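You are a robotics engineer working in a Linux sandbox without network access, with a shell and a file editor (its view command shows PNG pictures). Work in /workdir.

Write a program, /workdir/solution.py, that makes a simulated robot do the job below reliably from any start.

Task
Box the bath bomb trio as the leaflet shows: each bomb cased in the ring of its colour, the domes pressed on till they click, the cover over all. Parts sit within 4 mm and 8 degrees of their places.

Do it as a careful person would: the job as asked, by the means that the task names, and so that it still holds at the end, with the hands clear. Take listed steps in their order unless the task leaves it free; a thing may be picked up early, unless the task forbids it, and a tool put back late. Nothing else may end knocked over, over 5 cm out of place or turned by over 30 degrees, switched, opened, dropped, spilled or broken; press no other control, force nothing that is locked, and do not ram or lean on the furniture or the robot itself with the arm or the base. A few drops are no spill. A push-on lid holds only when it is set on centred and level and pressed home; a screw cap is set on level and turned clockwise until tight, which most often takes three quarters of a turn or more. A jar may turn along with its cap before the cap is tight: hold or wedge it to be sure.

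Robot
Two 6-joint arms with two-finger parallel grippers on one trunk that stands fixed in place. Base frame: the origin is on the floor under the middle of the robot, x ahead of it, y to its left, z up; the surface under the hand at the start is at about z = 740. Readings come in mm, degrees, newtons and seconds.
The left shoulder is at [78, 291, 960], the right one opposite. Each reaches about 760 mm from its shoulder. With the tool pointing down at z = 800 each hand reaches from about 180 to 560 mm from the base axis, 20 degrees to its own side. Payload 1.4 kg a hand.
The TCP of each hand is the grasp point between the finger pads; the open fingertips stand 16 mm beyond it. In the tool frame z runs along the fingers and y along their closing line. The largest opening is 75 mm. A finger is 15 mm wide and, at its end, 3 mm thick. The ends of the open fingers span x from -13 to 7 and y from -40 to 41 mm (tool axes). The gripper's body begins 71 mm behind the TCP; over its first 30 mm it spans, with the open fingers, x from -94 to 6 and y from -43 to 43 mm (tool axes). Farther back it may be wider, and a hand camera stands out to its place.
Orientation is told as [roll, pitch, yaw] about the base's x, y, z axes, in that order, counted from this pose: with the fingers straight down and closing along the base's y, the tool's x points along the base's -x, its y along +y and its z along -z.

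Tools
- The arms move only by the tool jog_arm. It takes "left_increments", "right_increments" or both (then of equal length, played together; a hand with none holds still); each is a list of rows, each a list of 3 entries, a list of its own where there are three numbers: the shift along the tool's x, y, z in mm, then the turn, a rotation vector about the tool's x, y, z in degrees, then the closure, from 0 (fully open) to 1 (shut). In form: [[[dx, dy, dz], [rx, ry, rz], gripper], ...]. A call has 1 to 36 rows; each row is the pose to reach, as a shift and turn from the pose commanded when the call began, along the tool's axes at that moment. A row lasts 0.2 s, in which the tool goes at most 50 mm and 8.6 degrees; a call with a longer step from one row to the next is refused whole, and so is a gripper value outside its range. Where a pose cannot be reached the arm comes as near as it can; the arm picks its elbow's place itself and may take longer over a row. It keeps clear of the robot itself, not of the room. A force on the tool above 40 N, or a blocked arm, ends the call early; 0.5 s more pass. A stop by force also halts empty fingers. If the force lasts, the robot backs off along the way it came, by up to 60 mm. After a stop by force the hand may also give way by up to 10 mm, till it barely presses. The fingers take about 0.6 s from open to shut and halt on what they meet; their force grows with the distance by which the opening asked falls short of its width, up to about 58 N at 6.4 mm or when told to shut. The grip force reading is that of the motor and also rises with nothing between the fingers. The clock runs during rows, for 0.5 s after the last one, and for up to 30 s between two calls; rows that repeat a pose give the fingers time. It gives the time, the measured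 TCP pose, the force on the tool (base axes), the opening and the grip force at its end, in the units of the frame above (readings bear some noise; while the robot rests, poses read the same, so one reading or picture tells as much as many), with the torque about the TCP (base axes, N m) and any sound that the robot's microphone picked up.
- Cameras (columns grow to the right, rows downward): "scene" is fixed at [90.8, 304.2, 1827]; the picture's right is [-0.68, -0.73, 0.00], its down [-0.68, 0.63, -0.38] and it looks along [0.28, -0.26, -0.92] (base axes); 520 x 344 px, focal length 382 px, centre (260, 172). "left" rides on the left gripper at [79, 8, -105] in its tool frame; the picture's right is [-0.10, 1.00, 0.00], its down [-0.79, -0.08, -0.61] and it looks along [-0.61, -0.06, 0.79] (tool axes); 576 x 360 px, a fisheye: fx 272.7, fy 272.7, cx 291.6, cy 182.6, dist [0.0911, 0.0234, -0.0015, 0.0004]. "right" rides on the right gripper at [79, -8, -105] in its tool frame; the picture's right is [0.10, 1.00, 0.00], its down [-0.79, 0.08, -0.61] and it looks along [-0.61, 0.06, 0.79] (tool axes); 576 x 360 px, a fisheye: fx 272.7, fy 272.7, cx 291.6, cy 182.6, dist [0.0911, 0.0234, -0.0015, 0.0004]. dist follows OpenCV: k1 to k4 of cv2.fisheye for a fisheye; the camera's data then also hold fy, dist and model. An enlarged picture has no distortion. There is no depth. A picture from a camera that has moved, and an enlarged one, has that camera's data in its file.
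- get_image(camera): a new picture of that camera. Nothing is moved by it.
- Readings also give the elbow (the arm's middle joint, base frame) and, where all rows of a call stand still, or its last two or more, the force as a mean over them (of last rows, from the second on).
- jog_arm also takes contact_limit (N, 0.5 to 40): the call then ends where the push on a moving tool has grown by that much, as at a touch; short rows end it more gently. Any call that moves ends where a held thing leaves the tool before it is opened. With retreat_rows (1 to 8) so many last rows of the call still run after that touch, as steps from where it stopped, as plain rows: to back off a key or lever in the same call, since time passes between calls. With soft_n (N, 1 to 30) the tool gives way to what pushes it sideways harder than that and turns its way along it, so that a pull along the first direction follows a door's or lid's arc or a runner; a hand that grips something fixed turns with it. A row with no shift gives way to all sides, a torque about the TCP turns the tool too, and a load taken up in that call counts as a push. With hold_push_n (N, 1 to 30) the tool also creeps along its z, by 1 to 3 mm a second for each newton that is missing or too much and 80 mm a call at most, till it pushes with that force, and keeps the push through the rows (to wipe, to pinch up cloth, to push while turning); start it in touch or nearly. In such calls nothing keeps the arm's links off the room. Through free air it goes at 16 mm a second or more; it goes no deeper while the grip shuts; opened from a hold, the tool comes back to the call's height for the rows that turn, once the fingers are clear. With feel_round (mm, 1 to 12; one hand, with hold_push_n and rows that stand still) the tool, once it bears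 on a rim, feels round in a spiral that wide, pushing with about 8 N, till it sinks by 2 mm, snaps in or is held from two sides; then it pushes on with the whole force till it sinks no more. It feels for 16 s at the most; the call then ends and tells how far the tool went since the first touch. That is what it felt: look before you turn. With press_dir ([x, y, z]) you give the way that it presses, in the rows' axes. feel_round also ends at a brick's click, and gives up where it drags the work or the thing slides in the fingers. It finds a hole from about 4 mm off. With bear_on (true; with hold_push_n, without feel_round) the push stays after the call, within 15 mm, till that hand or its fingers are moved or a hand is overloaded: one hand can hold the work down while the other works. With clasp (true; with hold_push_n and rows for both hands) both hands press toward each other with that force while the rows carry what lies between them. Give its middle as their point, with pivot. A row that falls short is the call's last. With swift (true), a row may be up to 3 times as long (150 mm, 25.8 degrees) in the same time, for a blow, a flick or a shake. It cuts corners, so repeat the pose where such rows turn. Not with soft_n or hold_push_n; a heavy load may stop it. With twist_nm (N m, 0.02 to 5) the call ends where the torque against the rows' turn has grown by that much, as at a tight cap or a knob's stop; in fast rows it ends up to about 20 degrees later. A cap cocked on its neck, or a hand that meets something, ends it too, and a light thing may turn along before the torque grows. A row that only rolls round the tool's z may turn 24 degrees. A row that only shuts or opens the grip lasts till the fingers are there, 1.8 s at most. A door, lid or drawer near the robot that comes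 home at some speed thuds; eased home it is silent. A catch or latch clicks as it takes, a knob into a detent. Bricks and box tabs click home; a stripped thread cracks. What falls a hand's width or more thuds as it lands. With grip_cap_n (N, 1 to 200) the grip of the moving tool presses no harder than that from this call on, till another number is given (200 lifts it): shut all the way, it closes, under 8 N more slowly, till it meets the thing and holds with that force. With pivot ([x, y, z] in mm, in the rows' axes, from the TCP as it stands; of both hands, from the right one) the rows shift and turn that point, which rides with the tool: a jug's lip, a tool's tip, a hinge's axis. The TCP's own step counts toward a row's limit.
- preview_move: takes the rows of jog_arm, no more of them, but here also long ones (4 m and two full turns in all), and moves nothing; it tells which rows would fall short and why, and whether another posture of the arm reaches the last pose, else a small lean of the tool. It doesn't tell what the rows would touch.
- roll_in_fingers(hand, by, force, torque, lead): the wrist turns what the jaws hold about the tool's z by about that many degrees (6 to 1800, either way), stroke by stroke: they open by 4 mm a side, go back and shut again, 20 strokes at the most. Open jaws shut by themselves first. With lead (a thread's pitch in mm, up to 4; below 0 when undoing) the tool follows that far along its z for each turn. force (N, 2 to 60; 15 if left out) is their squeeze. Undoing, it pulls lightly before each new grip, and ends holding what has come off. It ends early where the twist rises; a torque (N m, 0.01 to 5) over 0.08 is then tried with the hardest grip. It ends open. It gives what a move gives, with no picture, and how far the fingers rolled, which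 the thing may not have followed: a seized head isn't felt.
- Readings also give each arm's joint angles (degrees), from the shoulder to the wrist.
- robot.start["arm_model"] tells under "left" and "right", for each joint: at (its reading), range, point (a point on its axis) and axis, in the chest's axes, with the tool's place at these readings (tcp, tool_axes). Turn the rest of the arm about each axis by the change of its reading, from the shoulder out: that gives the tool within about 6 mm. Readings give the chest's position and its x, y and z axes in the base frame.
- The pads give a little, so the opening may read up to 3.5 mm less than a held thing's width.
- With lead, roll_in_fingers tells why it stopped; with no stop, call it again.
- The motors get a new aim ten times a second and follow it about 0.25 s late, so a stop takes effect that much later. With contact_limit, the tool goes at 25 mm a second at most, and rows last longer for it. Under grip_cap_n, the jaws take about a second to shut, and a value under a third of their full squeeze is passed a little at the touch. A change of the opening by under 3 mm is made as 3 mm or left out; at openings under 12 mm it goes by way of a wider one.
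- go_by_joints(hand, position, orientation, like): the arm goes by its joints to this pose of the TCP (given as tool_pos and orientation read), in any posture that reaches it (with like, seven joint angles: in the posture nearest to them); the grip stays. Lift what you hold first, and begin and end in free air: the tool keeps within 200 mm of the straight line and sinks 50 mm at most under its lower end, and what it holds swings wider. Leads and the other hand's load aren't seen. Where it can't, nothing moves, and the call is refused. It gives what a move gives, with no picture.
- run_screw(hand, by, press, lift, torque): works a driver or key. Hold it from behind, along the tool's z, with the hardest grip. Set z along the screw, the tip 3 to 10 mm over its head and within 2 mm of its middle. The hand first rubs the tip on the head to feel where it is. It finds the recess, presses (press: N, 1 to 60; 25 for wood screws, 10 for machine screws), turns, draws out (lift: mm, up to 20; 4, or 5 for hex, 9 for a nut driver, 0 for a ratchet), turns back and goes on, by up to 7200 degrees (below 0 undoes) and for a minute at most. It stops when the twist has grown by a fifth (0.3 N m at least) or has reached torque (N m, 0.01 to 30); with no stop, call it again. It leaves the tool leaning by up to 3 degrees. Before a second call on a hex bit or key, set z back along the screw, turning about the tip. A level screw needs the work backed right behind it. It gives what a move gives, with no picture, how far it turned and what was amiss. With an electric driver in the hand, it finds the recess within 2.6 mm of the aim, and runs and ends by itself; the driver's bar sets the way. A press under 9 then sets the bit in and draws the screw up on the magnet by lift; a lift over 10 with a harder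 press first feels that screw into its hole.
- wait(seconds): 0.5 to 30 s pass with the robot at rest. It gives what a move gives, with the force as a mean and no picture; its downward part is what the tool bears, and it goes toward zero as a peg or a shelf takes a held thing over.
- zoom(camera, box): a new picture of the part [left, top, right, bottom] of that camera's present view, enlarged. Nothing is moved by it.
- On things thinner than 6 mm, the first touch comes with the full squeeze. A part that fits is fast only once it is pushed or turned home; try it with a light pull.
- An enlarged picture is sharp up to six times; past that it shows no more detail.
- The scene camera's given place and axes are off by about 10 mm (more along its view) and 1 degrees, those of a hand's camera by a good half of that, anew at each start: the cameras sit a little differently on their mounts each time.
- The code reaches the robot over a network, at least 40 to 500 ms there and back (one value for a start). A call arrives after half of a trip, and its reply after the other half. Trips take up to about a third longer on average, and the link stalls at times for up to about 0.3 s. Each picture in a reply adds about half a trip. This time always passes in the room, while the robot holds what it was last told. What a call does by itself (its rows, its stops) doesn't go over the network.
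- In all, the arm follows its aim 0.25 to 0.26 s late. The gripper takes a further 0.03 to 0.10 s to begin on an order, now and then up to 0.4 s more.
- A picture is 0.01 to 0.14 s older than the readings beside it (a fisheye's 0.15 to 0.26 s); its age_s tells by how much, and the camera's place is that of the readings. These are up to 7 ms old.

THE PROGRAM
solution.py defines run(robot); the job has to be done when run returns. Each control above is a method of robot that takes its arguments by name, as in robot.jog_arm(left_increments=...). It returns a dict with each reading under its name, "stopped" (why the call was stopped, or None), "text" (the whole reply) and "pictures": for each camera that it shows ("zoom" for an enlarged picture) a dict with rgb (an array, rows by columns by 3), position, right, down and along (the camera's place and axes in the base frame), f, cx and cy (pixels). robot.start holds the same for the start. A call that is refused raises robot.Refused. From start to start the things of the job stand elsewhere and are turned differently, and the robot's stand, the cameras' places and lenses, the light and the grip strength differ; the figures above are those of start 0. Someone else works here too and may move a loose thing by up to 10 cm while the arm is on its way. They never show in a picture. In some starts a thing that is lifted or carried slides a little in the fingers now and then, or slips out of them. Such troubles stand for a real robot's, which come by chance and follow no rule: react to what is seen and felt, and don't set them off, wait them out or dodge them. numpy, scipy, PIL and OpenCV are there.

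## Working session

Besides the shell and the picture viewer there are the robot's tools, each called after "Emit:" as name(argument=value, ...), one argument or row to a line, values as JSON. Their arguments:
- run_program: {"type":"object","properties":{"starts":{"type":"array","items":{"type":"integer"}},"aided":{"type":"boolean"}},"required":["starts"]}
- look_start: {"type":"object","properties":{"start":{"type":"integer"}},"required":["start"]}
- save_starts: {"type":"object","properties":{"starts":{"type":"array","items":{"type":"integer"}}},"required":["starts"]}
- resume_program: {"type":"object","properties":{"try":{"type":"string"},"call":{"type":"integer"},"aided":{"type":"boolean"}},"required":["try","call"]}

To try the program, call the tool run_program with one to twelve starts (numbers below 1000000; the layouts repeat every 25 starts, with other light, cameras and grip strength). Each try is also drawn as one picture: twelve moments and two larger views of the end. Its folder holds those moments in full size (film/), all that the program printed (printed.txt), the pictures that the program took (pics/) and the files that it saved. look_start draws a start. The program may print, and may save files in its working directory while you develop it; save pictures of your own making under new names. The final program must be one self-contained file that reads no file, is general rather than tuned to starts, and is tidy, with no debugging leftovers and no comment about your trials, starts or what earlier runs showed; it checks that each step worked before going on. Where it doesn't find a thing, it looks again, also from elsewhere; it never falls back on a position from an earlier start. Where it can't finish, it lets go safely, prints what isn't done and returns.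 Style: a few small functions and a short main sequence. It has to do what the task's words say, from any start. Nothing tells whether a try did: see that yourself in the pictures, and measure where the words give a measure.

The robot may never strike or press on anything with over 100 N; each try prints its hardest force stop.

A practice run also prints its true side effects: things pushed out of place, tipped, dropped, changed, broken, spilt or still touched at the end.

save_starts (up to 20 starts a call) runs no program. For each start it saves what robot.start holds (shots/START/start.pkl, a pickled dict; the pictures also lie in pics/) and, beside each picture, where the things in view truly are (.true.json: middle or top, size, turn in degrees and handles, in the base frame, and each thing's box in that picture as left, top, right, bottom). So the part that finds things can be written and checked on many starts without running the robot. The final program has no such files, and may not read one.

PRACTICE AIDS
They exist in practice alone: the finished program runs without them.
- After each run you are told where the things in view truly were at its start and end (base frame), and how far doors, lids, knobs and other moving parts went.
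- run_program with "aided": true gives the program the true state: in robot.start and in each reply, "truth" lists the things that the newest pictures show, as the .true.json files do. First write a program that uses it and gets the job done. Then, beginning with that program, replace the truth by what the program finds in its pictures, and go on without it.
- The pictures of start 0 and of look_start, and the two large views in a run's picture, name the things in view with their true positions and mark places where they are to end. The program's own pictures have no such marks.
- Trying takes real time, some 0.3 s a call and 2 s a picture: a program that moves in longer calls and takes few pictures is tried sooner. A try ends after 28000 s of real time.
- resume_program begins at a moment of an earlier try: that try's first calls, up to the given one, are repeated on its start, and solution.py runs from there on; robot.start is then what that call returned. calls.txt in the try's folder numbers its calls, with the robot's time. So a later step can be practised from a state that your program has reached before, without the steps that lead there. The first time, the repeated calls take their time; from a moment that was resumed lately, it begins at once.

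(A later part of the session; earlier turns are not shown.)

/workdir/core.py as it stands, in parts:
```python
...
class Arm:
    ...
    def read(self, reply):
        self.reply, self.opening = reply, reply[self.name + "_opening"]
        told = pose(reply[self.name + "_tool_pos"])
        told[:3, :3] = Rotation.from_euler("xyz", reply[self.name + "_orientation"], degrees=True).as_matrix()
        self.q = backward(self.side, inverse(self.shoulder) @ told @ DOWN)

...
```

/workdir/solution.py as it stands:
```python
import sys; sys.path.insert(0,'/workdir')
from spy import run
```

```bash
cd /workdir && sed -n 860,1313p core.py
```

```text
        hang = 20 if load is None else start[2, 3] - load.body[:, 2].min()
        level = points[way.query(points[:, :2])[0] < 110 + (load is not None) * 30, 2].max() + hang + 22
        if norm(start[:2, 3] - tool[:2, 3]) > 25 or norm(twist(inverse(start) @ tool)[3:]) > 10:
            arm.rise(max(level - start[2, 3], 0))
            arm.move(raised(tool, max(level - tool[2, 3], 0)), 180 if load is None else 120)
        arm.move(tool)

    def use(self, arm):
        """Get the other arm out of this one's way."""
        for other in self.arms:
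            if other is not arm:
                self.go(other, *PARK)

    def go(self, arm, x, y, z, lean):
        tool = pose((x, y * arm.side, z)) @ spin("y", 180 - lean)
        if norm(arm.tool[:3, 3] - tool[:3, 3]) > 40:
            self.travel(arm, tool)

    def tour(self, near):
        """Bring the hands to their lookouts one by one; with a place, to about there, the nearest first."""
        stops = [(arm, lookout) for part in (LOOKOUTS[:4], LOOKOUTS[4:]) for arm in self.arms for lookout in part]
        if near is not None:
            stops = [(arm, lookout + self.chance.uniform((0, -25, -40, 0), (25, 25, 0, 0))) for arm, lookout in stops]
            stops.sort(key=lambda stop: norm(near[:2, 3] - (stop[1][0] + 30, stop[1][1] * stop[0].side)))
        for arm, lookout in stops:
            self.use(arm)
            self.go(arm, *lookout)
            yield arm

    def read_tray(self, arm, guess, spread, things):
        """Fit the tray's outline to a close look, leaving out what these things hide."""
        view, outline = arm.look(apply(guess, TRAY_BODY)), tray_outline
        for thing in things:
            if thing.name != "cover":
                view.hide(thing.body)
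            elif norm(thing.place[:2, 3] - guess[:2, 3]) < 40:
                ribbon = np.uint8(tint(np.log(view.image), "ribbon", 0.2) > 0.2)
                view.image[cv2.dilate(ribbon, np.ones((7, 7))) > 0] = np.nan
                for rim in COVER_RIMS:
                    view.hide(apply(thing.place, rim))
                outline = veiled_tray_outline
        return locate(view, outline, guess, BOX, spread)

    def find_tray(self, arm):
        """The tray's pose, if this arm's camera shows it anywhere."""
        guess = spot_tray(arm.look())
        if guess is not None:
            score, seen = self.read_tray(arm, guess, 20, self.loose + self.in_tray(guess))
            if score > 0.7 and abs(seen[2, 3] - TRAY_TOP) < 70:
                return seen
        return None

    def correct(self, arm, seen, slack):
        """Correct an arm by a sighting of the tray. A tray that is off by more than the slack has been moved."""
        off = twist(inverse(self.tray) @ seen)
        if norm(off[:2]) > slack or abs(off[5]) > slack / 4:
            self.tray = levelled(seen, TRAY_TOP)
        self.sighting = arm.calibrate(seen, self.tray)

    def see_tray(self, arm, part):
        """Measure the tray under a part. A low cover hides much of it; the last plain look then holds."""
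        score, seen = self.read_tray(arm, self.tray, 9, [*self.things(), part])
        hidden = part.name == "cover" and part.place[2, 3] < TRAY_TOP + 35
        if score > (0.85 if hidden else 0.55):
            self.correct(arm, seen, 15)
        elif not hidden:
            raise Trouble("the tray isn't seen where it was")
        return self.sighting

    def seek_tray(self):
        for arm in self.tour(self.tray):
            if (seen := self.find_tray(arm)) is not None:
                self.correct(arm, seen, 20)
                break

    def calibrate(self, arm):
        """Find the camera's mount and the tray, then the arm's errors by views of the tray from several sides."""
        self.use(arm)
        views, seen = [], None
        for lookout in LOOKOUTS:
            self.go(arm, *lookout)
            views.append(arm.look())
            if len(views) == 4:
                arm.find_mount(views)
            if len(views) >= 4 and (seen := self.find_tray(arm)) is not None:
                break
        else:
            raise Trouble("the tray isn't found")
        if self.tray is None:
            self.tray = levelled(seen, TRAY_TOP)
        arm.calibrate(seen, self.tray)
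        for back, height, swing in ((70, 230, 0), (70, 140, -25), (30, 110, 0), (90, 170, 25)):
            place = pose(self.tray[:3, 3], (0, 0, arm.bearing(self.tray))) @ pose((-back, 0, height), (0, 0, swing))
            arm.move(min((place @ leaning(lean) for lean in range(10, 35, 5)), key=arm.strain))
            if (seen := self.find_tray(arm)) is not None:
                self.correct(arm, seen, 45)

    def scan(self, arm, lost):
        """Note the things that the hand's camera shows and that aren't known yet. Lost ones may be on the tray."""
        view = arm.look()
        radius = 1.3 * (view.eye[2] - MAT)
        self.mat = np.fmax(self.mat, tint(view.from_above(MAT), "mat") * (norm(TABLE - view.eye[:2]) < radius))
        seated = [[Thing(name, self.tray @ seat_of(name, ring))] for name, ring in product(lost, RINGS)]
        for guesses in (*seated, *spot_bombs(view), *spot_covers(view), *spot_cases(view)):
            point = guesses[0].place[:3, 3]
            if (norm(point[:2] - view.eye[:2]) < radius and (lost or not self.on_tray(guesses[0].place))
                    and all(norm(thing.place[:2, 3] - point[:2]) > 30 for thing in self.loose)):
                self.identify(arm, guesses, lost)

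    def match(self, view, thing, spread, squash=1.0):
        """How well a view shows a thing near its place, and where. The tray and the cups hide what is low in them."""
        kind = thing.kind
        hidden = (TRAY_TOP + 16 * (kind.freedom is BALL)) * self.on_tray(thing.place) - thing.place[2, 3]

        def outline(eye):
            return [(curve[curve[:, 0, 2] > hidden] * (1, squash, 1), colour) for curve, colour in kind.outline(eye)]

        return locate(view, outline, thing.place, kind.freedom, spread)

    def identify(self, arm, guesses, lost):
        """Take a close look at something, and note it as what fits it well. A lost thing may lie askew."""
        view = arm.look(np.concatenate([thing.body for thing in guesses]))
        score, place, thing = best_of((*self.match(view, thing, 24), thing) for thing in guesses)
        kind = thing.kind
        least = 0.78 if thing.name == "cover" else 0.69 if self.on_tray(place) else 0.6
        if thing.name in lost and kind.freedom is not BALL and 0.25 < score < least:
            least, askew = 0.75, [place @ pose(turn=turn) for turn in circle(30, count=6)[:, 0]]
            score, place = best_of(locate(view, kind.outline, guess, kind.freedom, 9) for guess in askew)
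        thing.place = place
        if score > least and -25 < place[2, 3] - kind.rest - MAT < 65 and not self.is_known(thing, view):
            self.loose.append(thing)

    def survey(self, near):
        """Look round till all that is still to be boxed is known. What one round doesn't show counts as lost."""
        wanted = Counter(name for name, _ in self.open_steps())
        for again in (False, True):
            tour = self.tour(near)
            while (missing := wanted - Counter(thing.name for thing in self.loose)) and (arm := next(tour, None)):
                self.scan(arm, missing if again else ())

    def measure(self, arm, thing, spread, held=False):
        """Take a thing's place from a close look; one that isn't there is forgotten."""
        kind = thing.kind
        squash = kind.squash if held and arm.opening < kind.widths[0] - 0.6 else 1
        view = arm.look(apply(thing.place, kind.body + np.sign(kind.body) * (spread + 4)))
        score, place = self.match(view, thing, spread, squash=squash)
        if held and 0.25 < score < 0.63:    # too faint to tell more than the grip does
            return
        if score < 0.45:
            thing.missed += 1
            if thing.missed > 2 or not self.on_tray(thing.place):
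                self.forget(thing)
            raise Trouble(f"the {thing.name} isn't seen where it should be")
        thing.place, thing.missed = place, 0
        if self.is_known(thing, view):
            self.forget(thing)
            raise Trouble(f"that {thing.name} is another one")

    def free_places(self, name):
        """Places on the bare mat where a thing of this kind could be set down."""
        kind = KINDS[name]
        room = distance_transform_edt(self.mat > 0.5) * 2
        others = cKDTree(np.concatenate([apply(self.tray, TRAY_BODY), *(thing.body for thing in self.things())])[:, :2])
        for x, y in TABLE[::20, ::20][room[::20, ::20] > 42]:
            for yaw in range(0, 180, 30) if kind.freedom is BOX else (0,):
                place = pose((x, y, MAT + kind.rest), (0, 0, yaw))
                points = apply(place, kind.body)[:, :2]
                if (map_coordinates(room, (points - TABLE[0, 0]).T / 2, order=0).min() > 10
                        and others.query(points)[0].min() > 25):
                    yield place


# ---------------------------------------------------------------- the job

@dataclass
class Stance:
    """A way to hold a thing at a place."""
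    cost: float
    arm: Arm
    place: np.ndarray    # the thing's pose, turned as the hand needs it
    hold: np.ndarray     # the tool's pose in the thing's frame
    width: float


@dataclass
class Load:
    """A thing in the fingers."""
    thing: Thing
    held: np.ndarray     # its pose in the tool's frame
    stance: Stance       # how and where it was taken


class Job(Scene):
    """The steps of the boxing."""

    def __init__(self, robot):
        super().__init__(robot)
        self.load = None
        self.last = None          # where the hands last worked
        self.tries = Counter()    # of each step
        self.failures = 0         # in a row

    def clicked(self):
        """Whether the dome in work has been heard to click."""
        return sum(arm.clicks for arm in self.arms) > sum(name == "dome" for name, _ in self.boxed)

    def stances(self, name, place):
        """The best stance at a place for each arm, turn of the grip and lean of the hand."""
        kind, best = KINDS[name], {}
        bodies = [thing.body for thing in self.things() if norm(thing.place[:2, 3] - place[:2, 3]) > 15]
        seated = self.on_tray(place)
        others = cKDTree(np.concatenate([apply(self.tray, TRAY_BODY - (0, 0, 30 * seated)), *bodies]))
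        for arm, turn, lean in product(self.arms, kind.widths, range(-20, 60, 5)):
            hold = pose((0, 0, kind.pinch + 11 * (seated and kind.freedom is BALL)), (0, 0, turn)) @ leaning(lean)
            hand = hand_points(min(kind.widths[turn] + 16, 75))
            yaws = (heading(place[:, 0]) + np.array([0, 180]) if kind.freedom is BOX
                    else arm.bearing(place) + np.arange(-75, 76, 15))
            for yaw in yaws:
                swing = (yaw + turn - arm.bearing(place) + 180) % 360 - 180
                tool = turned(place, yaw) @ hold
                clear = abs(swing) < 100 and apply(tool, CAMERA)[:, 2].min() > MAT + 5
                if clear and (cost := max(arm.strain(tool), arm.strain(raised(tool, 60)))) < np.inf:
                    gap = others.query(apply(tool, hand))[0].min()
                    cost += ((lean - 15) / 12) ** 2 + (swing / 60) ** 2 + (max(18 - gap, 0) / 4) ** 2 + turn / 90
                    cost += (name == "cover") * (max(lean - 20, 0) / 10) ** 2
                    cost += self.failures * self.chance.uniform(0, 3)    # another go tries another way
                    cost *= 1.6 if seated else 1
                    key = arm, turn, lean * (kind.freedom is not BALL)
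                    if key not in best or cost < best[key].cost:
                        best[key] = Stance(cost, arm, turned(place, yaw), hold, kind.widths[turn])
        return best

    @staticmethod
    def best_pair(picks, drops):
        """The cost and the stances of the best way to take a thing at one place and set it at another."""
        return min([(0.6 * picks[key].cost + drops[key].cost, picks[key], drops[key]) for key in picks if key in drops],
                   key=lambda pair: pair[0], default=(np.inf, None, None))

    def plan(self, thing, drops):
        """How to take a thing and where to set it: at its goal, or at a place from which that is easier."""
        picks = self.stances(thing.name, thing.place)
        cost, pick, drop = self.best_pair(picks, drops)
        direct = True
        if cost > min([stance.cost for stance in drops.values()], default=np.inf) + 5:
            for place in self.free_places(thing.name):
                between = self.stances(thing.name, place)
                first, second = self.best_pair(picks, between), self.best_pair(between, drops)
                if (total := 0.4 * first[0] + second[0] + 2 + norm(place[:3, 3] - thing.place[:3, 3]) / 300) < cost:
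                    cost, pick, drop, direct = total, first[1], first[2], False
        if pick is None:
            self.forget(thing)
            raise Trouble(f"no hand can bring the {thing.name} to its place")
        return pick, drop, direct

    def hover(self, thing, stance=None):
        """Bring the open hand over a thing and measure it."""
        stances = [stance] if stance else self.stances(thing.name, thing.place).values()
        if not stances:
            raise Trouble(f"no hand reaches the {thing.name}")
        stance = min(stances, key=lambda stance: stance.cost)
        thing.place = self.last = stance.place
        self.use(stance.arm)
        self.travel(stance.arm, raised(thing.place @ stance.hold, 60))
        self.measure(stance.arm, thing, 24)
        return stance

    def take(self, thing, stance):
        """Home in on a thing, grip it and lift it."""
        arm, hold = self.hover(thing, stance).arm, stance.hold
        arm.move(raised(thing.place @ hold, 22))
        self.measure(arm, thing, 9)
        arm.grip(stance.width + 16)
        slack = 1.3 if thing.name == "dome" else 2
        arm.settle(PINCH, raised(thing.place @ hold @ PINCH, 22), slack=2, turn=2)
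        arm.move(thing.place @ hold, 50)
        for _ in range(3):
            self.measure(arm, thing, 5)
            if not arm.settle(PINCH, thing.place @ hold @ PINCH, slack=slack, turn=2):
                break
        if norm(arm.miss(arm.q, PINCH, thing.place @ hold @ PINCH)[:3]) > slack + 3.5:
            raise Trouble(f"the hand doesn't get to the {thing.name}")
        self.forget(thing)
        stance.place = thing.place
        self.load = Load(thing, inverse(arm.tool) @ thing.place, stance)
        self.load.held[1, 3] = 0    # the fingers centre it
        arm.grip(0)
        arm.rise(30, 60)
        self.check_load()

    def check_load(self):
        """See that the thing is still in the fingers, and how it lies there."""
        thing, arm = self.load.thing, self.load.stance.arm
        if abs(arm.opening - self.load.stance.width) > 9:
            raise Trouble(f"the {thing.name} isn't in the fingers")
        thing.place = arm.tool @ self.load.held
        self.measure(arm, thing, 9, held=True)
        self.load.held = inverse(arm.tool) @ thing.place

    def let_go(self):
        thing, arm = self.load.thing, self.load.stance.arm
        thing.place, self.load = arm.tool @ self.load.held, None
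        self.loose.append(thing)
        arm.grip(arm.opening + 15)
        arm.rise(40, 60)
        arm.grip(75)

    def set_down(self, place):
        """Put the load down and open the fingers."""
        arm, tool = self.load.stance.arm, place @ inverse(self.load.held)
        self.travel(arm, raised(tool, 25), self.load.thing)
        arm.move(raised(tool, -4), 40)
        self.let_go()

    def sight(self, seat):
        """Look at the load and at the tray; gives where the seat is."""
        self.check_load()
        return self.see_tray(self.load.stance.arm, self.load.thing) @ seat

    def over_cup(self, arm, seat, ring):
        """The seat, shifted as its cup stands: that has some play in its ring."""
        middle, height = self.sight(pose((RINGS[ring], 0, 0))), KINDS["cup"].seat
        view, reaches = arm.look(apply(middle, lathed((33, 0), (28, height)))), (3, 2, 1.5, 1, 1)
        middle = fit(view, ring_outline, middle, (3, 3, 3, *[0.01] * 3), reaches)[1]
        score, cup = fit(view, cup_outline, raised(middle, height), (3, 3, *[0.01] * 4), reaches)
        if score < 0.3:
            if self.load.thing.name != "dome" or self.failures > 1:
                self.unbox(ring)
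            raise Trouble("the cup isn't seen in its ring")
        return pose((inverse(middle) @ cup)[:3, 3] * (1, 1, 0)) @ seat

    def enter(self, seat):
        """Line the load up just over its seat and dip it in. Tells whether it went in."""
        arm, load, kind = self.load.stance.arm, self.load, self.load.thing.kind
        for _ in range(4):
            entry = raised(self.sight(seat), kind.entry)
            if not arm.settle(load.held, entry, 4, turn=0.3 if kind.freedom is BOX else 5):
                break
        return arm.sink(load.held, entry, min(4, kind.entry - kind.release))

    def put(self, stance, ring):
        """Bring the load over its seat, line it up by sight, lower it and let go."""
        arm, load, kind = stance.arm, self.load, self.load.thing.kind
        seat = inverse(self.tray) @ stance.place
        self.travel(arm, raised(stance.place @ inverse(load.held), kind.stops[0]), load.thing)
        if load.thing.name not in ("cup", "cover") and not self.clicked():
            seat = self.over_cup(arm, seat, ring)
        for height in kind.stops[1:]:
            arm.move(raised(self.sight(seat) @ inverse(load.held), height), 60)
        outward = inverse(self.tray)[:3, :3] @ spin("z", arm.bearing(stance.place))[:3, 0]
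        if not any(self.enter(pose(shift * outward) @ seat) for shift in (0, -1, 1)):
            raise Trouble(f"the {load.thing.name} doesn't go in")
        if kind.entry - kind.release > 4:
            arm.move(raised(self.sight(seat) @ inverse(load.held), kind.release), 25)
        self.let_go()
        load.thing.place = raised(load.thing.place, -kind.release)

    def bring(self, thing, seat, ring):
        """Carry a thing to its seat, by way of a place on the mat if need be. Gives the arm that put it there."""
        for _ in range(3):
            pick, drop, direct = self.plan(thing, self.stances(thing.name, self.tray @ seat))
            self.take(thing, pick)
            if thing.kind.freedom is BALL:
                self.load.held[:3, :3] = drop.hold[:3, :3].T
            if direct:
                self.put(drop, ring)
                return drop.arm
            self.set_down(drop.place)
        raise Trouble(f"the {thing.name} doesn't get nearer to its place")

    def sits(self, arm, thing, seat):
        """Whether a look shows the thing level in its seat."""
        self.measure(arm, thing, 12)
        in_hand = inverse(arm.tool) @ thing.place
        place = inverse(self.see_tray(arm, thing)) @ arm.tool @ in_hand
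        thing.place = self.tray @ place
        off = norm(place[:3, 3] - seat[:3, 3])
        return off < 10 if thing.kind.freedom is BALL else off < 3 and tilt(place) < 5

    def press_home(self, dome):
        """Press on a dome's top with the fingertips till it clicks. Gives the arm that did."""
        stance = self.hover(dome)
        arm, top = stance.arm, stance.place @ stance.hold
        top[:3, 3] = dome.place[:3, 3] + (0, 0, 30.5)
        arm.grip(20)
        arm.move(raised(top @ inverse(TIPS), 6), 60)
        arm.settle(TIPS, top, 4, 1.0)
        arm.sink(TIPS, top, 0.5)
        arm.press(top)
        arm.rise(30, 60)
        arm.grip(75)
        return arm

    def box(self, name, ring):
        """Get a thing into its seat, and see that it sits there. One that is there already is only looked at."""
        seat = seat_of(name, ring)
        self.survey(self.last)
        goal = (self.tray @ seat)[:3, 3]
        ways = {thing: norm(thing.place[:3, 3] - goal) for thing in self.loose if thing.name == name}
        if not ways:
            raise Trouble(f"no {name} is found")
        thing = min(ways, key=ways.get)
        there = ways[thing] < 12 and self.failures % 4 < 3 and self.sits(self.hover(thing).arm, thing, seat)
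        if not there and not self.sits(self.bring(thing, seat, ring), thing, seat):
            raise Trouble(f"the {name} doesn't sit right")
        if name == "dome" and not self.clicked():
            if not (self.sits(self.press_home(thing), thing, seat) and self.clicked()):
                raise Trouble("the dome isn't home")
        self.forget(thing)
        self.boxed[name, ring] = Thing(name, seat)

    def recover(self):
        """After a trouble: put back what is still held, and bring the hands up."""
        for _ in range(2):
            with suppress(Trouble):
                if self.load:
                    arm, self.last = self.load.stance.arm, self.load.stance.arm.tool
                    arm.grip(0)
                    if arm.opening > 12:
                        self.set_down(self.load.stance.place)
        self.load = None
        for arm in self.arms:
            with suppress(Trouble):
                arm.grip(min(arm.opening + 15, 75))
                arm.rise(max(860 - arm.tool[2, 3], 0))
                arm.grip(75)

    def attempt(self, name, ring):
        """One go at a step. Tells whether it is worth going on."""
        self.tries[name, ring] += 1
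        try:
            if self.failures:
                self.seek_tray()
            self.box(name, ring)
            self.failures = 0
        except (Trouble, ValueError, cv2.error) as trouble:
            print(f"{name}, {ring} ring: {trouble}")
            self.failures += 1
            self.recover()
            return self.tries[name, ring] < TRIES
        return True


def run(robot):
    job = Job(robot)
    try:
        for arm in job.arms:
            job.calibrate(arm)
        while job.open_steps() and job.attempt(*job.open_steps()[0]):
            pass
        job.use(None)
    except Trouble as trouble:
        print(f"Stopped: {trouble}")
    if job.open_steps():
        print("Not done:", ", ".join(f"{name} ({ring} ring)" for name, ring in job.open_steps()))
```

```bash
cd /workdir && cp core.py solution.py && python3 -c "import ast,sys; ast.parse(open('solution.py').read()); print('ok')" && grep -n "truth\|open(\|pickle" solution.py
```

```text
ok
```

Emit:
run_program(
  starts=[202,205,207,210,211,212,213,218,220,222,224,231],
  aided=false,
)

```text
start 202: the program ran to its end; ended at 1110 s after 712 calls; force stops 0; side effects: none; picture: runs/038_start202/film.png
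truly, at the start (base frame, mm): gift tray middle [541.0, -5.0, 755.0], turned 88.0 degrees; case cup middle [418.0, 27.0, 760.0], turned 97.0 degrees; small bath bomb middle [401.0, 295.0, 768.0], turned 116.0 degrees; case cup middle [431.0, 394.0, 760.0], turned -4.0 degrees; small bath bomb middle [518.0, 443.0, 762.0], turned -114.0 degrees; case cup middle [564.0, 332.0, 760.0], turned -166.0 degrees; small bath bomb middle [450.0, 143.0, 768.0], turned 108.0 degrees; ribboned cover middle [645.0, -320.0, 788.0], turned -2.0 degrees; case dome middle [555.0, -178.0, 762.0], turned 53.0 degrees; case dome middle [409.0, -298.0, 762.0], turned 145.0 degrees; case dome middle [580.0, -430.0, 762.0], turned 116.0 degrees; bath bomb board middle [499.0, -15.0, 747.0], turned -89.0 degrees
truly, at the end (base frame, mm): gift tray middle [541.0, -5.0, 755.0], turned 88.0 degrees; case cup middle [538.0, -73.0, 766.0], turned 80.0 degrees; small bath bomb middle [537.0, -72.0, 778.0], turned 56.0 degrees; case cup middle [542.0, 62.0, 766.0], turned -91.0 degrees; small bath bomb middle [539.0, -4.0, 778.0], turned 166.0 degrees; case cup middle [539.0, -5.0, 766.0], turned 121.0 degrees; small bath bomb middle [541.0, 63.0, 778.0], turned 75.0 degrees; ribboned cover middle [540.0, -6.0, 794.0], turned 88.0 degrees; case dome middle [538.0, -73.0, 790.0], turned 95.0 degrees; case dome middle [539.0, -5.0, 790.0], turned -153.0 degrees; case dome middle [542.0, 62.0, 790.0], turned 167.0 degrees
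cover, purple ring: the cover doesn't sit right

start 205: the program ran to its end; ended at 1135 s after 756 calls; force stops 0; side effects: none; picture: runs/038_start205/film.png
truly, at the start (base frame, mm): gift tray middle [539.0, -88.0, 755.0], turned -90.0 degrees; case cup middle [447.0, -182.0, 760.0], turned -144.0 degrees; small bath bomb middle [573.0, 268.0, 768.0], turned -141.0 degrees; case cup middle [679.0, 249.0, 754.0], turned -167.0 degrees; small bath bomb middle [394.0, 298.0, 768.0], turned 24.0 degrees; case cup middle [486.0, 402.0, 754.0], turned -55.0 degrees; small bath bomb middle [445.0, 16.0, 768.0], turned -170.0 degrees; ribboned cover middle [629.0, -433.0, 788.0], turned -72.0 degrees; case dome middle [473.0, -278.0, 762.0], turned -90.0 degrees; case dome middle [395.0, -366.0, 762.0], turned -131.0 degrees; case dome middle [446.0, -463.0, 762.0], turned -76.0 degrees
truly, at the end (base frame, mm): gift tray middle [538.0, -88.0, 755.0], turned -90.0 degrees; case cup middle [538.0, -21.0, 766.0], turned -128.0 degrees; small bath bomb middle [538.0, -22.0, 778.0], turned 174.0 degrees; case cup middle [537.0, -89.0, 766.0], turned 178.0 degrees; small bath bomb middle [537.0, -90.0, 778.0], turned -6.0 degrees; case cup middle [537.0, -157.0, 766.0], turned -95.0 degrees; small bath bomb middle [537.0, -156.0, 778.0], turned -124.0 degrees; ribboned cover middle [538.0, -89.0, 794.0], turned -90.0 degrees; case dome middle [538.0, -21.0, 790.0], turned -33.0 degrees; case dome middle [537.0, -89.0, 790.0], turned -51.0 degrees; case dome middle [537.0, -157.0, 790.0], turned 9.0 degrees
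cup, purple ring: the cup isn't seen where it should be

start 207: the program ran to its end; ended at 944 s after 641 calls; force stops 0; side effects: none; picture: runs/038_start207/film.png
truly, at the start (base frame, mm): gift tray middle [497.0, -106.0, 755.0], turned -89.0 degrees; case cup middle [361.0, -90.0, 760.0], turned -121.0 degrees; small bath bomb middle [567.0, 218.0, 768.0], turned -152.0 degrees; case cup middle [330.0, 166.0, 760.0], turned 68.0 degrees; small bath bomb middle [344.0, 254.0, 768.0], turned -115.0 degrees; case cup middle [624.0, 330.0, 754.0], turned 158.0 degrees; small bath bomb middle [396.0, 91.0, 768.0], turned -179.0 degrees; ribboned cover middle [589.0, -465.0, 788.0], turned -48.0 degrees; case dome middle [376.0, -218.0, 762.0], turned -124.0 degrees; case dome middle [338.0, -377.0, 762.0], turned 58.0 degrees; case dome middle [392.0, -473.0, 762.0], turned 27.0 degrees; bath bomb board middle [447.0, -107.0, 747.0], turned -89.0 degrees
truly, at the end (base frame, mm): gift tray middle [495.0, -107.0, 755.0], turned -89.0 degrees; case cup middle [494.0, -40.0, 766.0], turned -121.0 degrees; small bath bomb middle [494.0, -40.0, 778.0], turned 169.0 degrees; case cup middle [496.0, -107.0, 766.0], turned 77.0 degrees; small bath bomb middle [496.0, -108.0, 778.0], turned -170.0 degrees; case cup middle [495.0, -175.0, 766.0], turned 142.0 degrees; small bath bomb middle [495.0, -174.0, 778.0], turned -165.0 degrees; ribboned cover middle [495.0, -106.0, 794.0], turned 91.0 degrees; case dome middle [494.0, -40.0, 790.0], turned -77.0 degrees; case dome middle [496.0, -107.0, 790.0], turned 145.0 degrees; case dome middle [495.0, -175.0, 790.0], turned 132.0 degrees

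start 210: the program ran to its end; ended at 918 s after 637 calls; force stops 0; side effects: none; picture: runs/038_start210/film.png
truly, at the start (base frame, mm): gift tray middle [477.0, 59.0, 755.0], turned -16.0 degrees; case cup middle [507.0, 179.0, 760.0], turned -140.0 degrees; small bath bomb middle [338.0, 328.0, 768.0], turned -93.0 degrees; case cup middle [624.0, 363.0, 757.0], turned -62.0 degrees; small bath bomb middle [359.0, 403.0, 768.0], turned 150.0 degrees; case cup middle [531.0, 466.0, 760.0], turned 75.0 degrees; small bath bomb middle [386.0, 198.0, 768.0], turned -83.0 degrees; ribboned cover middle [526.0, -275.0, 788.0], turned 85.0 degrees; case dome middle [374.0, -89.0, 762.0], turned -132.0 degrees; case dome middle [344.0, -349.0, 762.0], turned -85.0 degrees; case dome middle [401.0, -245.0, 762.0], turned -46.0 degrees; bath bomb board middle [447.0, 63.0, 747.0], turned -91.0 degrees
truly, at the end (base frame, mm): gift tray middle [475.0, 60.0, 755.0], turned -16.0 degrees; case cup middle [409.0, 79.0, 766.0], turned -158.0 degrees; small bath bomb middle [408.0, 79.0, 778.0], turned -131.0 degrees; case cup middle [474.0, 60.0, 766.0], turned -100.0 degrees; small bath bomb middle [474.0, 61.0, 778.0], turned 100.0 degrees; case cup middle [540.0, 42.0, 766.0], turned 27.0 degrees; small bath bomb middle [540.0, 43.0, 778.0], turned -93.0 degrees; ribboned cover middle [476.0, 60.0, 794.0], turned -16.0 degrees; case dome middle [409.0, 79.0, 790.0], turned -113.0 degrees; case dome middle [540.0, 42.0, 790.0], turned -25.0 degrees; case dome middle [474.0, 60.0, 790.0], turned -44.0 degrees

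start 211: the program ran to its end; ended at 1082 s after 620 calls; force stops 0; side effects: none; picture: runs/038_start211/film.png
truly, at the start (base frame, mm): gift tray middle [485.0, 70.0, 755.0], turned 11.0 degrees; case cup middle [614.0, 239.0, 760.0], turned 115.0 degrees; small bath bomb middle [553.0, 364.0, 768.0], turned -50.0 degrees; case cup middle [414.0, 422.0, 760.0], turned 36.0 degrees; small bath bomb middle [679.0, 327.0, 762.0], turned -39.0 degrees; case cup middle [522.0, 481.0, 757.0], turned -45.0 degrees; small bath bomb middle [686.0, 128.0, 762.0], turned -100.0 degrees; ribboned cover middle [644.0, -298.0, 788.0], turned 5.0 degrees; case dome middle [429.0, -116.0, 762.0], turned -67.0 degrees; case dome middle [393.0, -292.0, 762.0], turned -110.0 degrees; case dome middle [447.0, -383.0, 762.0], turned -168.0 degrees
truly, at the end (base frame, mm): gift tray middle [485.0, 70.0, 755.0], turned 11.0 degrees; case cup middle [417.0, 57.0, 766.0], turned 86.0 degrees; small bath bomb middle [418.0, 58.0, 778.0], turned -81.0 degrees; case cup middle [484.0, 70.0, 766.0], turned 2.0 degrees; small bath bomb middle [483.0, 71.0, 778.0], turned -59.0 degrees; case cup middle [551.0, 83.0, 766.0], turned -92.0 degrees; small bath bomb middle [551.0, 82.0, 778.0], turned -90.0 degrees; ribboned cover middle [485.0, 70.0, 794.0], turned 11.0 degrees; case dome middle [417.0, 57.0, 790.0], turned -63.0 degrees; case dome middle [484.0, 70.0, 790.0], turned -69.0 degrees; case dome middle [551.0, 83.0, 790.0], turned -104.0 degrees

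start 212: the program ran to its end; ended at 1143 s after 738 calls; force stops 0; side effects: none; picture: runs/038_start212/film.png
truly, at the start (base frame, mm): gift tray middle [549.0, 40.0, 755.0], turned -90.0 degrees; case cup middle [411.0, 232.0, 760.0], turned 67.0 degrees; small bath bomb middle [677.0, 406.0, 762.0], turned -13.0 degrees; case cup middle [431.0, 444.0, 760.0], turned -85.0 degrees; small bath bomb middle [416.0, 330.0, 768.0], turned -87.0 degrees; case cup middle [597.0, 499.0, 754.0], turned 101.0 degrees; small bath bomb middle [448.0, 124.0, 768.0], turned -129.0 degrees; ribboned cover middle [594.0, -245.0, 788.0], turned -90.0 degrees; case dome middle [420.0, -23.0, 762.0], turned -89.0 degrees; case dome middle [497.0, -253.0, 762.0], turned 105.0 degrees; case dome middle [464.0, -340.0, 762.0], turned -25.0 degrees; bath bomb board middle [499.0, 40.0, 747.0], turned -90.0 degrees
truly, at the end (base frame, mm): gift tray middle [548.0, 41.0, 755.0], turned -90.0 degrees; case cup middle [546.0, 109.0, 766.0], turned 56.0 degrees; small bath bomb middle [545.0, 109.0, 778.0], turned -75.0 degrees; case cup middle [547.0, 41.0, 766.0], turned -165.0 degrees; small bath bomb middle [546.0, 42.0, 778.0], turned -151.0 degrees; case cup middle [548.0, -28.0, 766.0], turned 7.0 degrees; small bath bomb middle [548.0, -28.0, 778.0], turned -156.0 degrees; ribboned cover middle [547.0, 40.0, 794.0], turned -90.0 degrees; case dome middle [546.0, 109.0, 790.0], turned -115.0 degrees; case dome middle [547.0, 41.0, 790.0], turned 119.0 degrees; case dome middle [548.0, -28.0, 790.0], turned 41.0 degrees

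start 213: the program ran to its end; ended at 1159 s after 707 calls; force stops 0; side effects: none; picture: runs/038_start213/film.png
truly, at the start (base frame, mm): gift tray middle [460.0, 52.0, 755.0], turned 121.0 degrees; case cup middle [597.0, 214.0, 760.0], turned -95.0 degrees; small bath bomb middle [426.0, 290.0, 768.0], turned 133.0 degrees; case cup middle [634.0, 319.0, 760.0], turned -85.0 degrees; small bath bomb middle [596.0, 422.0, 768.0], turned 54.0 degrees; case cup middle [682.0, 470.0, 757.0], turned -13.0 degrees; small bath bomb middle [504.0, 235.0, 772.0], turned -91.0 degrees; ribboned cover middle [666.0, -304.0, 788.0], turned -162.0 degrees; case dome middle [406.0, -136.0, 762.0], turned 109.0 degrees; case dome middle [387.0, -234.0, 762.0], turned -97.0 degrees; case dome middle [440.0, -398.0, 760.0], turned 71.0 degrees; bath bomb board middle [501.0, 45.0, 747.0], turned -91.0 degrees
truly, at the end (base frame, mm): gift tray middle [459.0, 52.0, 755.0], turned 121.0 degrees; case cup middle [493.0, -6.0, 766.0], turned -123.0 degrees; small bath bomb middle [493.0, -6.0, 778.0], turned 99.0 degrees; case cup middle [458.0, 53.0, 766.0], turned -120.0 degrees; small bath bomb middle [458.0, 53.0, 778.0], turned 6.0 degrees; case cup middle [423.0, 111.0, 766.0], turned -89.0 degrees; small bath bomb middle [422.0, 112.0, 778.0], turned -116.0 degrees; ribboned cover middle [459.0, 52.0, 794.0], turned -59.0 degrees; case dome middle [493.0, -6.0, 790.0], turned 125.0 degrees; case dome middle [458.0, 53.0, 790.0], turned -19.0 degrees; case dome middle [423.0, 111.0, 790.0], turned -180.0 degrees

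start 218: the program ran to its end; ended at 930 s after 632 calls; force stops 0; side effects: none; picture: runs/038_start218/film.png
truly, at the start (base frame, mm): gift tray middle [501.0, -78.0, 755.0], turned -108.0 degrees; case cup middle [629.0, 110.0, 760.0], turned -64.0 degrees; small bath bomb middle [621.0, 403.0, 762.0], turned -80.0 degrees; case cup middle [637.0, 201.0, 760.0], turned 43.0 degrees; small bath bomb middle [485.0, 241.0, 768.0], turned -172.0 degrees; case cup middle [712.0, 342.0, 760.0], turned -98.0 degrees; small bath bomb middle [496.0, 159.0, 768.0], turned -1.0 degrees; ribboned cover middle [651.0, -334.0, 788.0], turned -90.0 degrees; case dome middle [471.0, -264.0, 762.0], turned -7.0 degrees; case dome middle [461.0, -412.0, 762.0], turned 110.0 degrees; case dome middle [552.0, -390.0, 762.0], turned 5.0 degrees; bath bomb board middle [556.0, -49.0, 747.0], turned -90.0 degrees
truly, at the end (base frame, mm): gift tray middle [500.0, -78.0, 755.0], turned -108.0 degrees; case cup middle [519.0, -13.0, 766.0], turned -81.0 degrees; small bath bomb middle [519.0, -14.0, 778.0], turned -160.0 degrees; case cup middle [499.0, -78.0, 766.0], turned -20.0 degrees; small bath bomb middle [498.0, -77.0, 778.0], turned 119.0 degrees; case cup middle [478.0, -144.0, 766.0], turned -108.0 degrees; small bath bomb middle [477.0, -143.0, 778.0], turned -12.0 degrees; ribboned cover middle [499.0, -78.0, 794.0], turned -108.0 degrees; case dome middle [519.0, -13.0, 790.0], turned 21.0 degrees; case dome middle [478.0, -144.0, 790.0], turned -180.0 degrees; case dome middle [499.0, -78.0, 790.0], turned 43.0 degrees

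start 220: the program ran to its end; ended at 1562 s after 861 calls; force stops 0; side effects: none; picture: runs/038_start220/film.png
truly, at the start (base frame, mm): gift tray middle [376.0, -105.0, 755.0], turned -90.0 degrees; case cup middle [220.0, -18.0, 760.0], turned -116.0 degrees; small bath bomb middle [249.0, 260.0, 768.0], turned 173.0 degrees; case cup middle [525.0, 257.0, 754.0], turned 148.0 degrees; small bath bomb middle [253.0, 131.0, 768.0], turned 68.0 degrees; case cup middle [475.0, 172.0, 760.0], turned -91.0 degrees; small bath bomb middle [294.0, 32.0, 768.0], turned -9.0 degrees; ribboned cover middle [452.0, -498.0, 788.0], turned 65.0 degrees; case dome middle [249.0, -130.0, 762.0], turned 32.0 degrees; case dome middle [309.0, -355.0, 762.0], turned 98.0 degrees; case dome middle [201.0, -573.0, 756.0], turned -2.0 degrees; bath bomb board middle [326.0, -105.0, 747.0], turned -90.0 degrees; bath bomb leaflet middle [659.0, -130.0, 873.0], turned -75.0 degrees
truly, at the end (base frame, mm): gift tray middle [379.0, -101.0, 755.0], turned -89.0 degrees; case cup middle [377.0, -32.0, 766.0], turned -118.0 degrees; small bath bomb middle [376.0, -32.0, 778.0], turned 176.0 degrees; case cup middle [380.0, -169.0, 766.0], turned 96.0 degrees; small bath bomb middle [377.0, -102.0, 778.0], turned 62.0 degrees; case cup middle [378.0, -102.0, 766.0], turned -117.0 degrees; small bath bomb middle [379.0, -169.0, 778.0], turned -27.0 degrees; ribboned cover middle [379.0, -101.0, 794.0], turned 91.0 degrees; case dome middle [377.0, -32.0, 790.0], turned 38.0 degrees; case dome middle [378.0, -102.0, 790.0], turned -153.0 degrees; case dome middle [380.0, -169.0, 790.0], turned 143.0 degrees; bath bomb board middle [326.0, -105.0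, 747.0], turned -90.0 degrees
cup, orange ring: the right arm fell short
dome, green ring: the dome doesn't go in

start 222: the program ran to its end; ended at 1185 s after 708 calls; force stops 0; side effects: none; picture: runs/038_start222/film.png
truly, at the start (base frame, mm): gift tray middle [549.0, -60.0, 755.0], turned -90.0 degrees; case cup middle [633.0, 128.0, 760.0], turned 8.0 degrees; small bath bomb middle [418.0, 235.0, 768.0], turned 89.0 degrees; case cup middle [564.0, 259.0, 760.0], turned -141.0 degrees; small bath bomb middle [589.0, 397.0, 762.0], turned -6.0 degrees; case cup middle [407.0, 306.0, 760.0], turned 31.0 degrees; small bath bomb middle [466.0, -102.0, 768.0], turned 114.0 degrees; ribboned cover middle [599.0, -296.0, 788.0], turned -96.0 degrees; case dome middle [406.0, -222.0, 762.0], turned -95.0 degrees; case dome middle [525.0, -503.0, 760.0], turned -159.0 degrees; case dome middle [392.0, -417.0, 762.0], turned -63.0 degrees; bath bomb board middle [499.0, -60.0, 747.0], turned -90.0 degrees
truly, at the end (base frame, mm): gift tray middle [549.0, -58.0, 755.0], turned -90.0 degrees; case cup middle [549.0, 10.0, 766.0], turned -4.0 degrees; small bath bomb middle [549.0, 9.0, 778.0], turned 61.0 degrees; case cup middle [548.0, -58.0, 766.0], turned -144.0 degrees; small bath bomb middle [547.0, -59.0, 778.0], turned -40.0 degrees; case cup middle [547.0, -126.0, 766.0], turned 53.0 degrees; small bath bomb middle [548.0, -126.0, 778.0], turned 137.0 degrees; ribboned cover middle [549.0, -58.0, 794.0], turned -90.0 degrees; case dome middle [549.0, 10.0, 790.0], turned -60.0 degrees; case dome middle [547.0, -126.0, 790.0], turned -69.0 degrees; case dome middle [548.0, -58.0, 790.0], turned 29.0 degrees

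start 224: the program ran to its end; ended at 3978 s after 2246 calls; force stops 0; side effects: none; picture: runs/038_start224/film.png
truly, at the start (base frame, mm): gift tray middle [502.0, 20.0, 755.0], turned -3.0 degrees; case cup middle [608.0, 130.0, 760.0], turned -66.0 degrees; small bath bomb middle [449.0, 411.0, 768.0], turned 16.0 degrees; case cup middle [627.0, 292.0, 760.0], turned -85.0 degrees; small bath bomb middle [464.0, 336.0, 768.0], turned 29.0 degrees; case cup middle [683.0, 389.0, 760.0], turned -120.0 degrees; small bath bomb middle [533.0, 134.0, 768.0], turned -172.0 degrees; ribboned cover middle [710.0, -311.0, 788.0], turned 102.0 degrees; case dome middle [688.0, -134.0, 762.0], turned -81.0 degrees; case dome middle [489.0, -242.0, 762.0], turned 170.0 degrees; case dome middle [528.0, -375.0, 762.0], turned 157.0 degrees
truly, at the end (base frame, mm): gift tray middle [501.0, 20.0, 755.0], turned -3.0 degrees; case cup middle [432.0, 23.0, 766.0], turned -85.0 degrees; small bath bomb middle [432.0, 23.0, 778.0], turned -36.0 degrees; case cup middle [500.0, 20.0, 766.0], turned -118.0 degrees; small bath bomb middle [500.0, 21.0, 778.0], turned -9.0 degrees; case cup middle [569.0, 16.0, 766.0], turned -159.0 degrees; small bath bomb middle [569.0, 16.0, 778.0], turned 180.0 degrees; ribboned cover middle [788.0, -299.0, 782.0], turned 85.0 degrees; case dome middle [500.0, 20.0, 790.0], turned -60.0 degrees; case dome middle [432.0, 23.0, 790.0], turned -172.0 degrees; case dome middle [569.0, 16.0, 790.0], turned -177.0 degrees
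dome, purple ring: the hand doesn't get to the dome
cover, purple ring: the cover isn't seen where it should be
cover, purple ring: no cover is found
cover, purple ring: no cover is found
cover, purple ring: no cover is found
cover, purple ring: no cover is found
cover, purple ring: no cover is found
cover, purple ring: no cover is found
cover, purple ring: no cover is found
Not done: cover (purple ring)

start 231: the program ran to its end; ended at 920 s after 606 calls; force stops 0; side effects: none; picture: runs/038_start231/film.png
truly, at the start (base frame, mm): gift tray middle [408.0, 19.0, 755.0], turned -90.0 degrees; case cup middle [294.0, -55.0, 760.0], turned -168.0 degrees; small bath bomb middle [314.0, 336.0, 768.0], turned -19.0 degrees; case cup middle [569.0, 392.0, 760.0], turned 171.0 degrees; small bath bomb middle [434.0, 333.0, 768.0], turned 77.0 degrees; case cup middle [319.0, 261.0, 760.0], turned -4.0 degrees; small bath bomb middle [338.0, 177.0, 768.0], turned 27.0 degrees; ribboned cover middle [502.0, -280.0, 788.0], turned -91.0 degrees; case dome middle [319.0, 29.0, 762.0], turned 3.0 degrees; case dome middle [307.0, -288.0, 762.0], turned -37.0 degrees; case dome middle [391.0, -364.0, 762.0], turned -91.0 degrees; bath bomb board middle [410.0, 6.0, 747.0], turned -91.0 degrees; bath bomb leaflet middle [716.0, 63.0, 873.0], turned -93.0 degrees
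truly, at the end (base frame, mm): gift tray middle [406.0, 20.0, 755.0], turned -90.0 degrees; case cup middle [406.0, 88.0, 766.0], turned -145.0 degrees; small bath bomb middle [407.0, 87.0, 778.0], turned -103.0 degrees; case cup middle [405.0, -48.0, 766.0], turned 101.0 degrees; small bath bomb middle [405.0, 21.0, 778.0], turned 22.0 degrees; case cup middle [406.0, 20.0, 766.0], turned -18.0 degrees; small bath bomb middle [405.0, -47.0, 778.0], turned 6.0 degrees; ribboned cover middle [406.0, 19.0, 794.0], turned -90.0 degrees; case dome middle [406.0, 88.0, 790.0], turned 43.0 degrees; case dome middle [406.0, 20.0, 790.0], turned 81.0 degrees; case dome middle [405.0, -48.0, 790.0], turned -27.0 degrees
```

View /workdir/runs/038_start224/film.png

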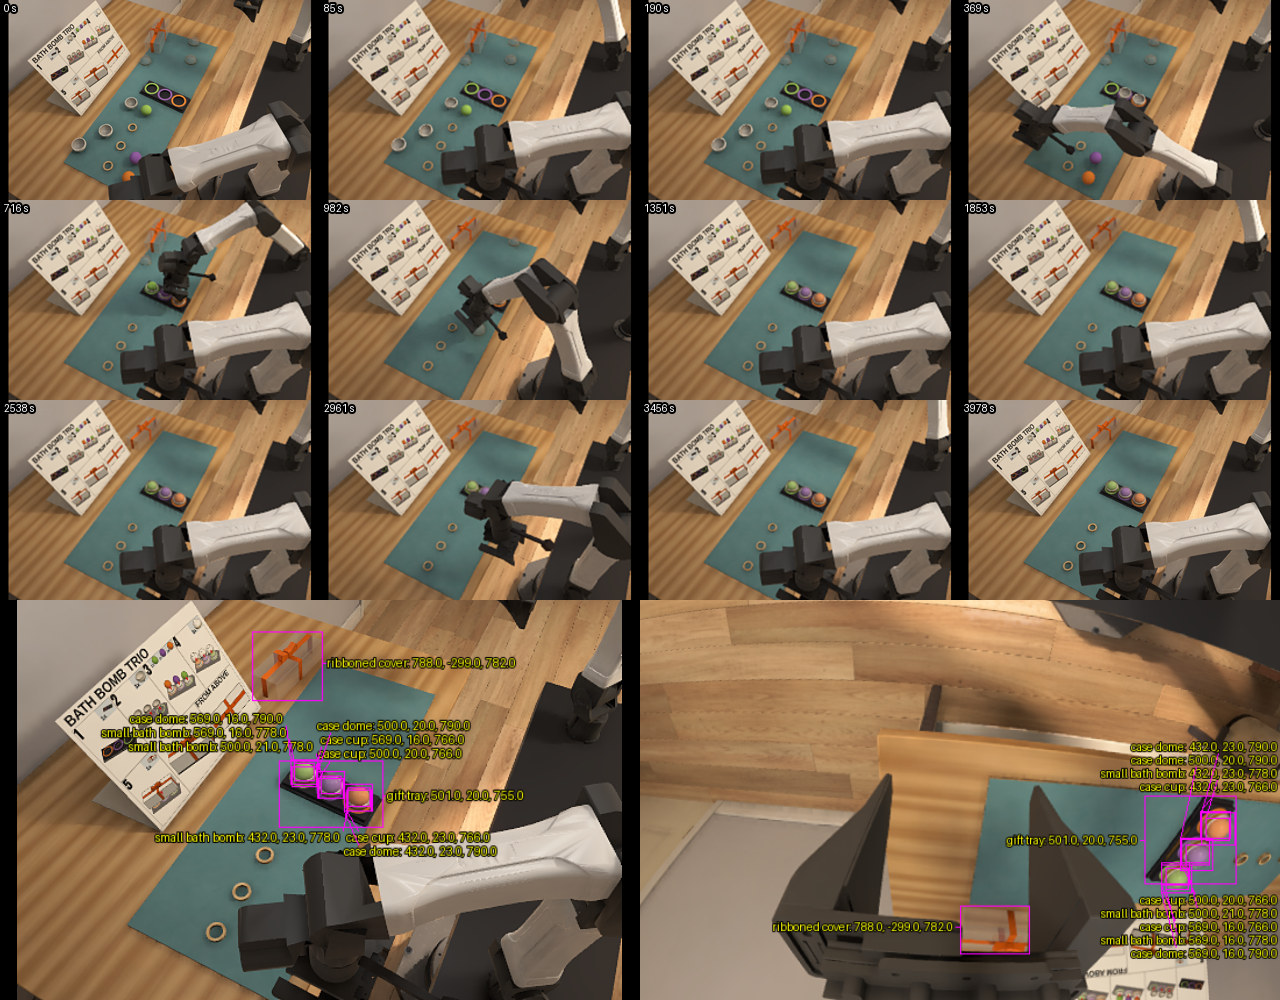

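```bash
cd /workdir && ls runs/038_start224 && ls runs/038_start224/pics | wc -l && cat runs/038_start224/printed.txt && sed -n 590,680p runs/038_start224/calls.txt | cut -c1-160
```

```text
calls.txt
film
film.png
pics
printed.txt
solution.py
2528
dome, purple ring: the hand doesn't get to the dome
cover, purple ring: the cover isn't seen where it should be
cover, purple ring: no cover is found
cover, purple ring: no cover is found
cover, purple ring: no cover is found
cover, purple ring: no cover is found
cover, purple ring: no cover is found
cover, purple ring: no cover is found
cover, purple ring: no cover is found
Not done: cover (purple ring)
590 1085.7 s zoom
591 1092.8 s jog_arm
592 1097.7 s jog_arm
593 1099.8 s jog_arm
594 1100.2 s zoom
595 1102.9 s jog_arm
596 1103.3 s zoom
597 1104.7 s jog_arm
598 1105.8 s go_by_joints
599 1107.8 s jog_arm
600 1110.6 s jog_arm
601 1111.0 s zoom
602 1112.4 s go_by_joints
603 1114.5 s jog_arm
604 1116.6 s jog_arm
605 1117.0 s zoom
606 1119.6 s jog_arm
607 1120.7 s go_by_joints
608 1123.4 s jog_arm
609 1123.8 s zoom
610 1127.1 s jog_arm
611 1134.2 s jog_arm
612 1136.3 s jog_arm
613 1136.7 s zoom
614 1137.5 s zoom
615 1138.2 s zoom
616 1138.8 s zoom
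617 1139.6 s zoom
618 1142.7 s jog_arm
619 1143.1 s zoom
620 1143.8 s zoom
621 1146.2 s jog_arm
622 1146.7 s zoom
623 1147.4 s zoom
624 1148.8 s go_by_joints
625 1150.9 s jog_arm
626 1153.1 s jog_arm
627 1155.2 s jog_arm
628 1155.6 s zoom
629 1156.3 s zoom
630 1157.8 s go_by_joints
631 1160.1 s jog_arm
632 1161.4 s jog_arm
633 1164.3 s jog_arm
634 1165.4 s jog_arm
635 1165.8 s zoom
636 1166.5 s zoom
637 1169.4 s jog_arm
638 1176.3 s jog_arm
639 1178.4 s jog_arm
640 1185.0 s jog_arm
641 1187.1 s jog_arm
642 1187.5 s zoom
643 1192.2 s jog_arm
644 1194.9 s jog_arm
645 1196.0 s go_by_joints
646 1198.1 s jog_arm
647 1200.4 s jog_arm
648 1202.7 s jog_arm
649 1205.0 s jog_arm
650 1206.1 s go_by_joints
651 1207.8 s jog_arm
652 1209.3 s jog_arm
653 1211.3 s jog_arm
654 1212.5 s go_by_joints
655 1215.2 s jog_arm
656 1217.7 s jog_arm
657 1218.1 s zoom
658 1218.8 s zoom
659 1226.2 s jog_arm
660 1228.3 s jog_arm
661 1234.5 s jog_arm
662 1236.6 s jog_arm
663 1237.0 s zoom
664 1240.2 s jog_arm
665 1240.6 s zoom
666 1242.1 s jog_arm
667 1243.2 s jog_arm
668 1244.2 s jog_arm
669 1246.8 s jog_arm
670 1247.8 s jog_arm
671 1254.6 s jog_arm
672 1256.7 s jog_arm
673 1262.0 s jog_arm
674 1262.4 s get_image
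675 1263.5 s zoom
676 1269.3 s jog_arm
677 1273.7 s jog_arm
678 1275.8 s jog_arm
679 1276.2 s get_image
680 1281.8 s jog_arm
```

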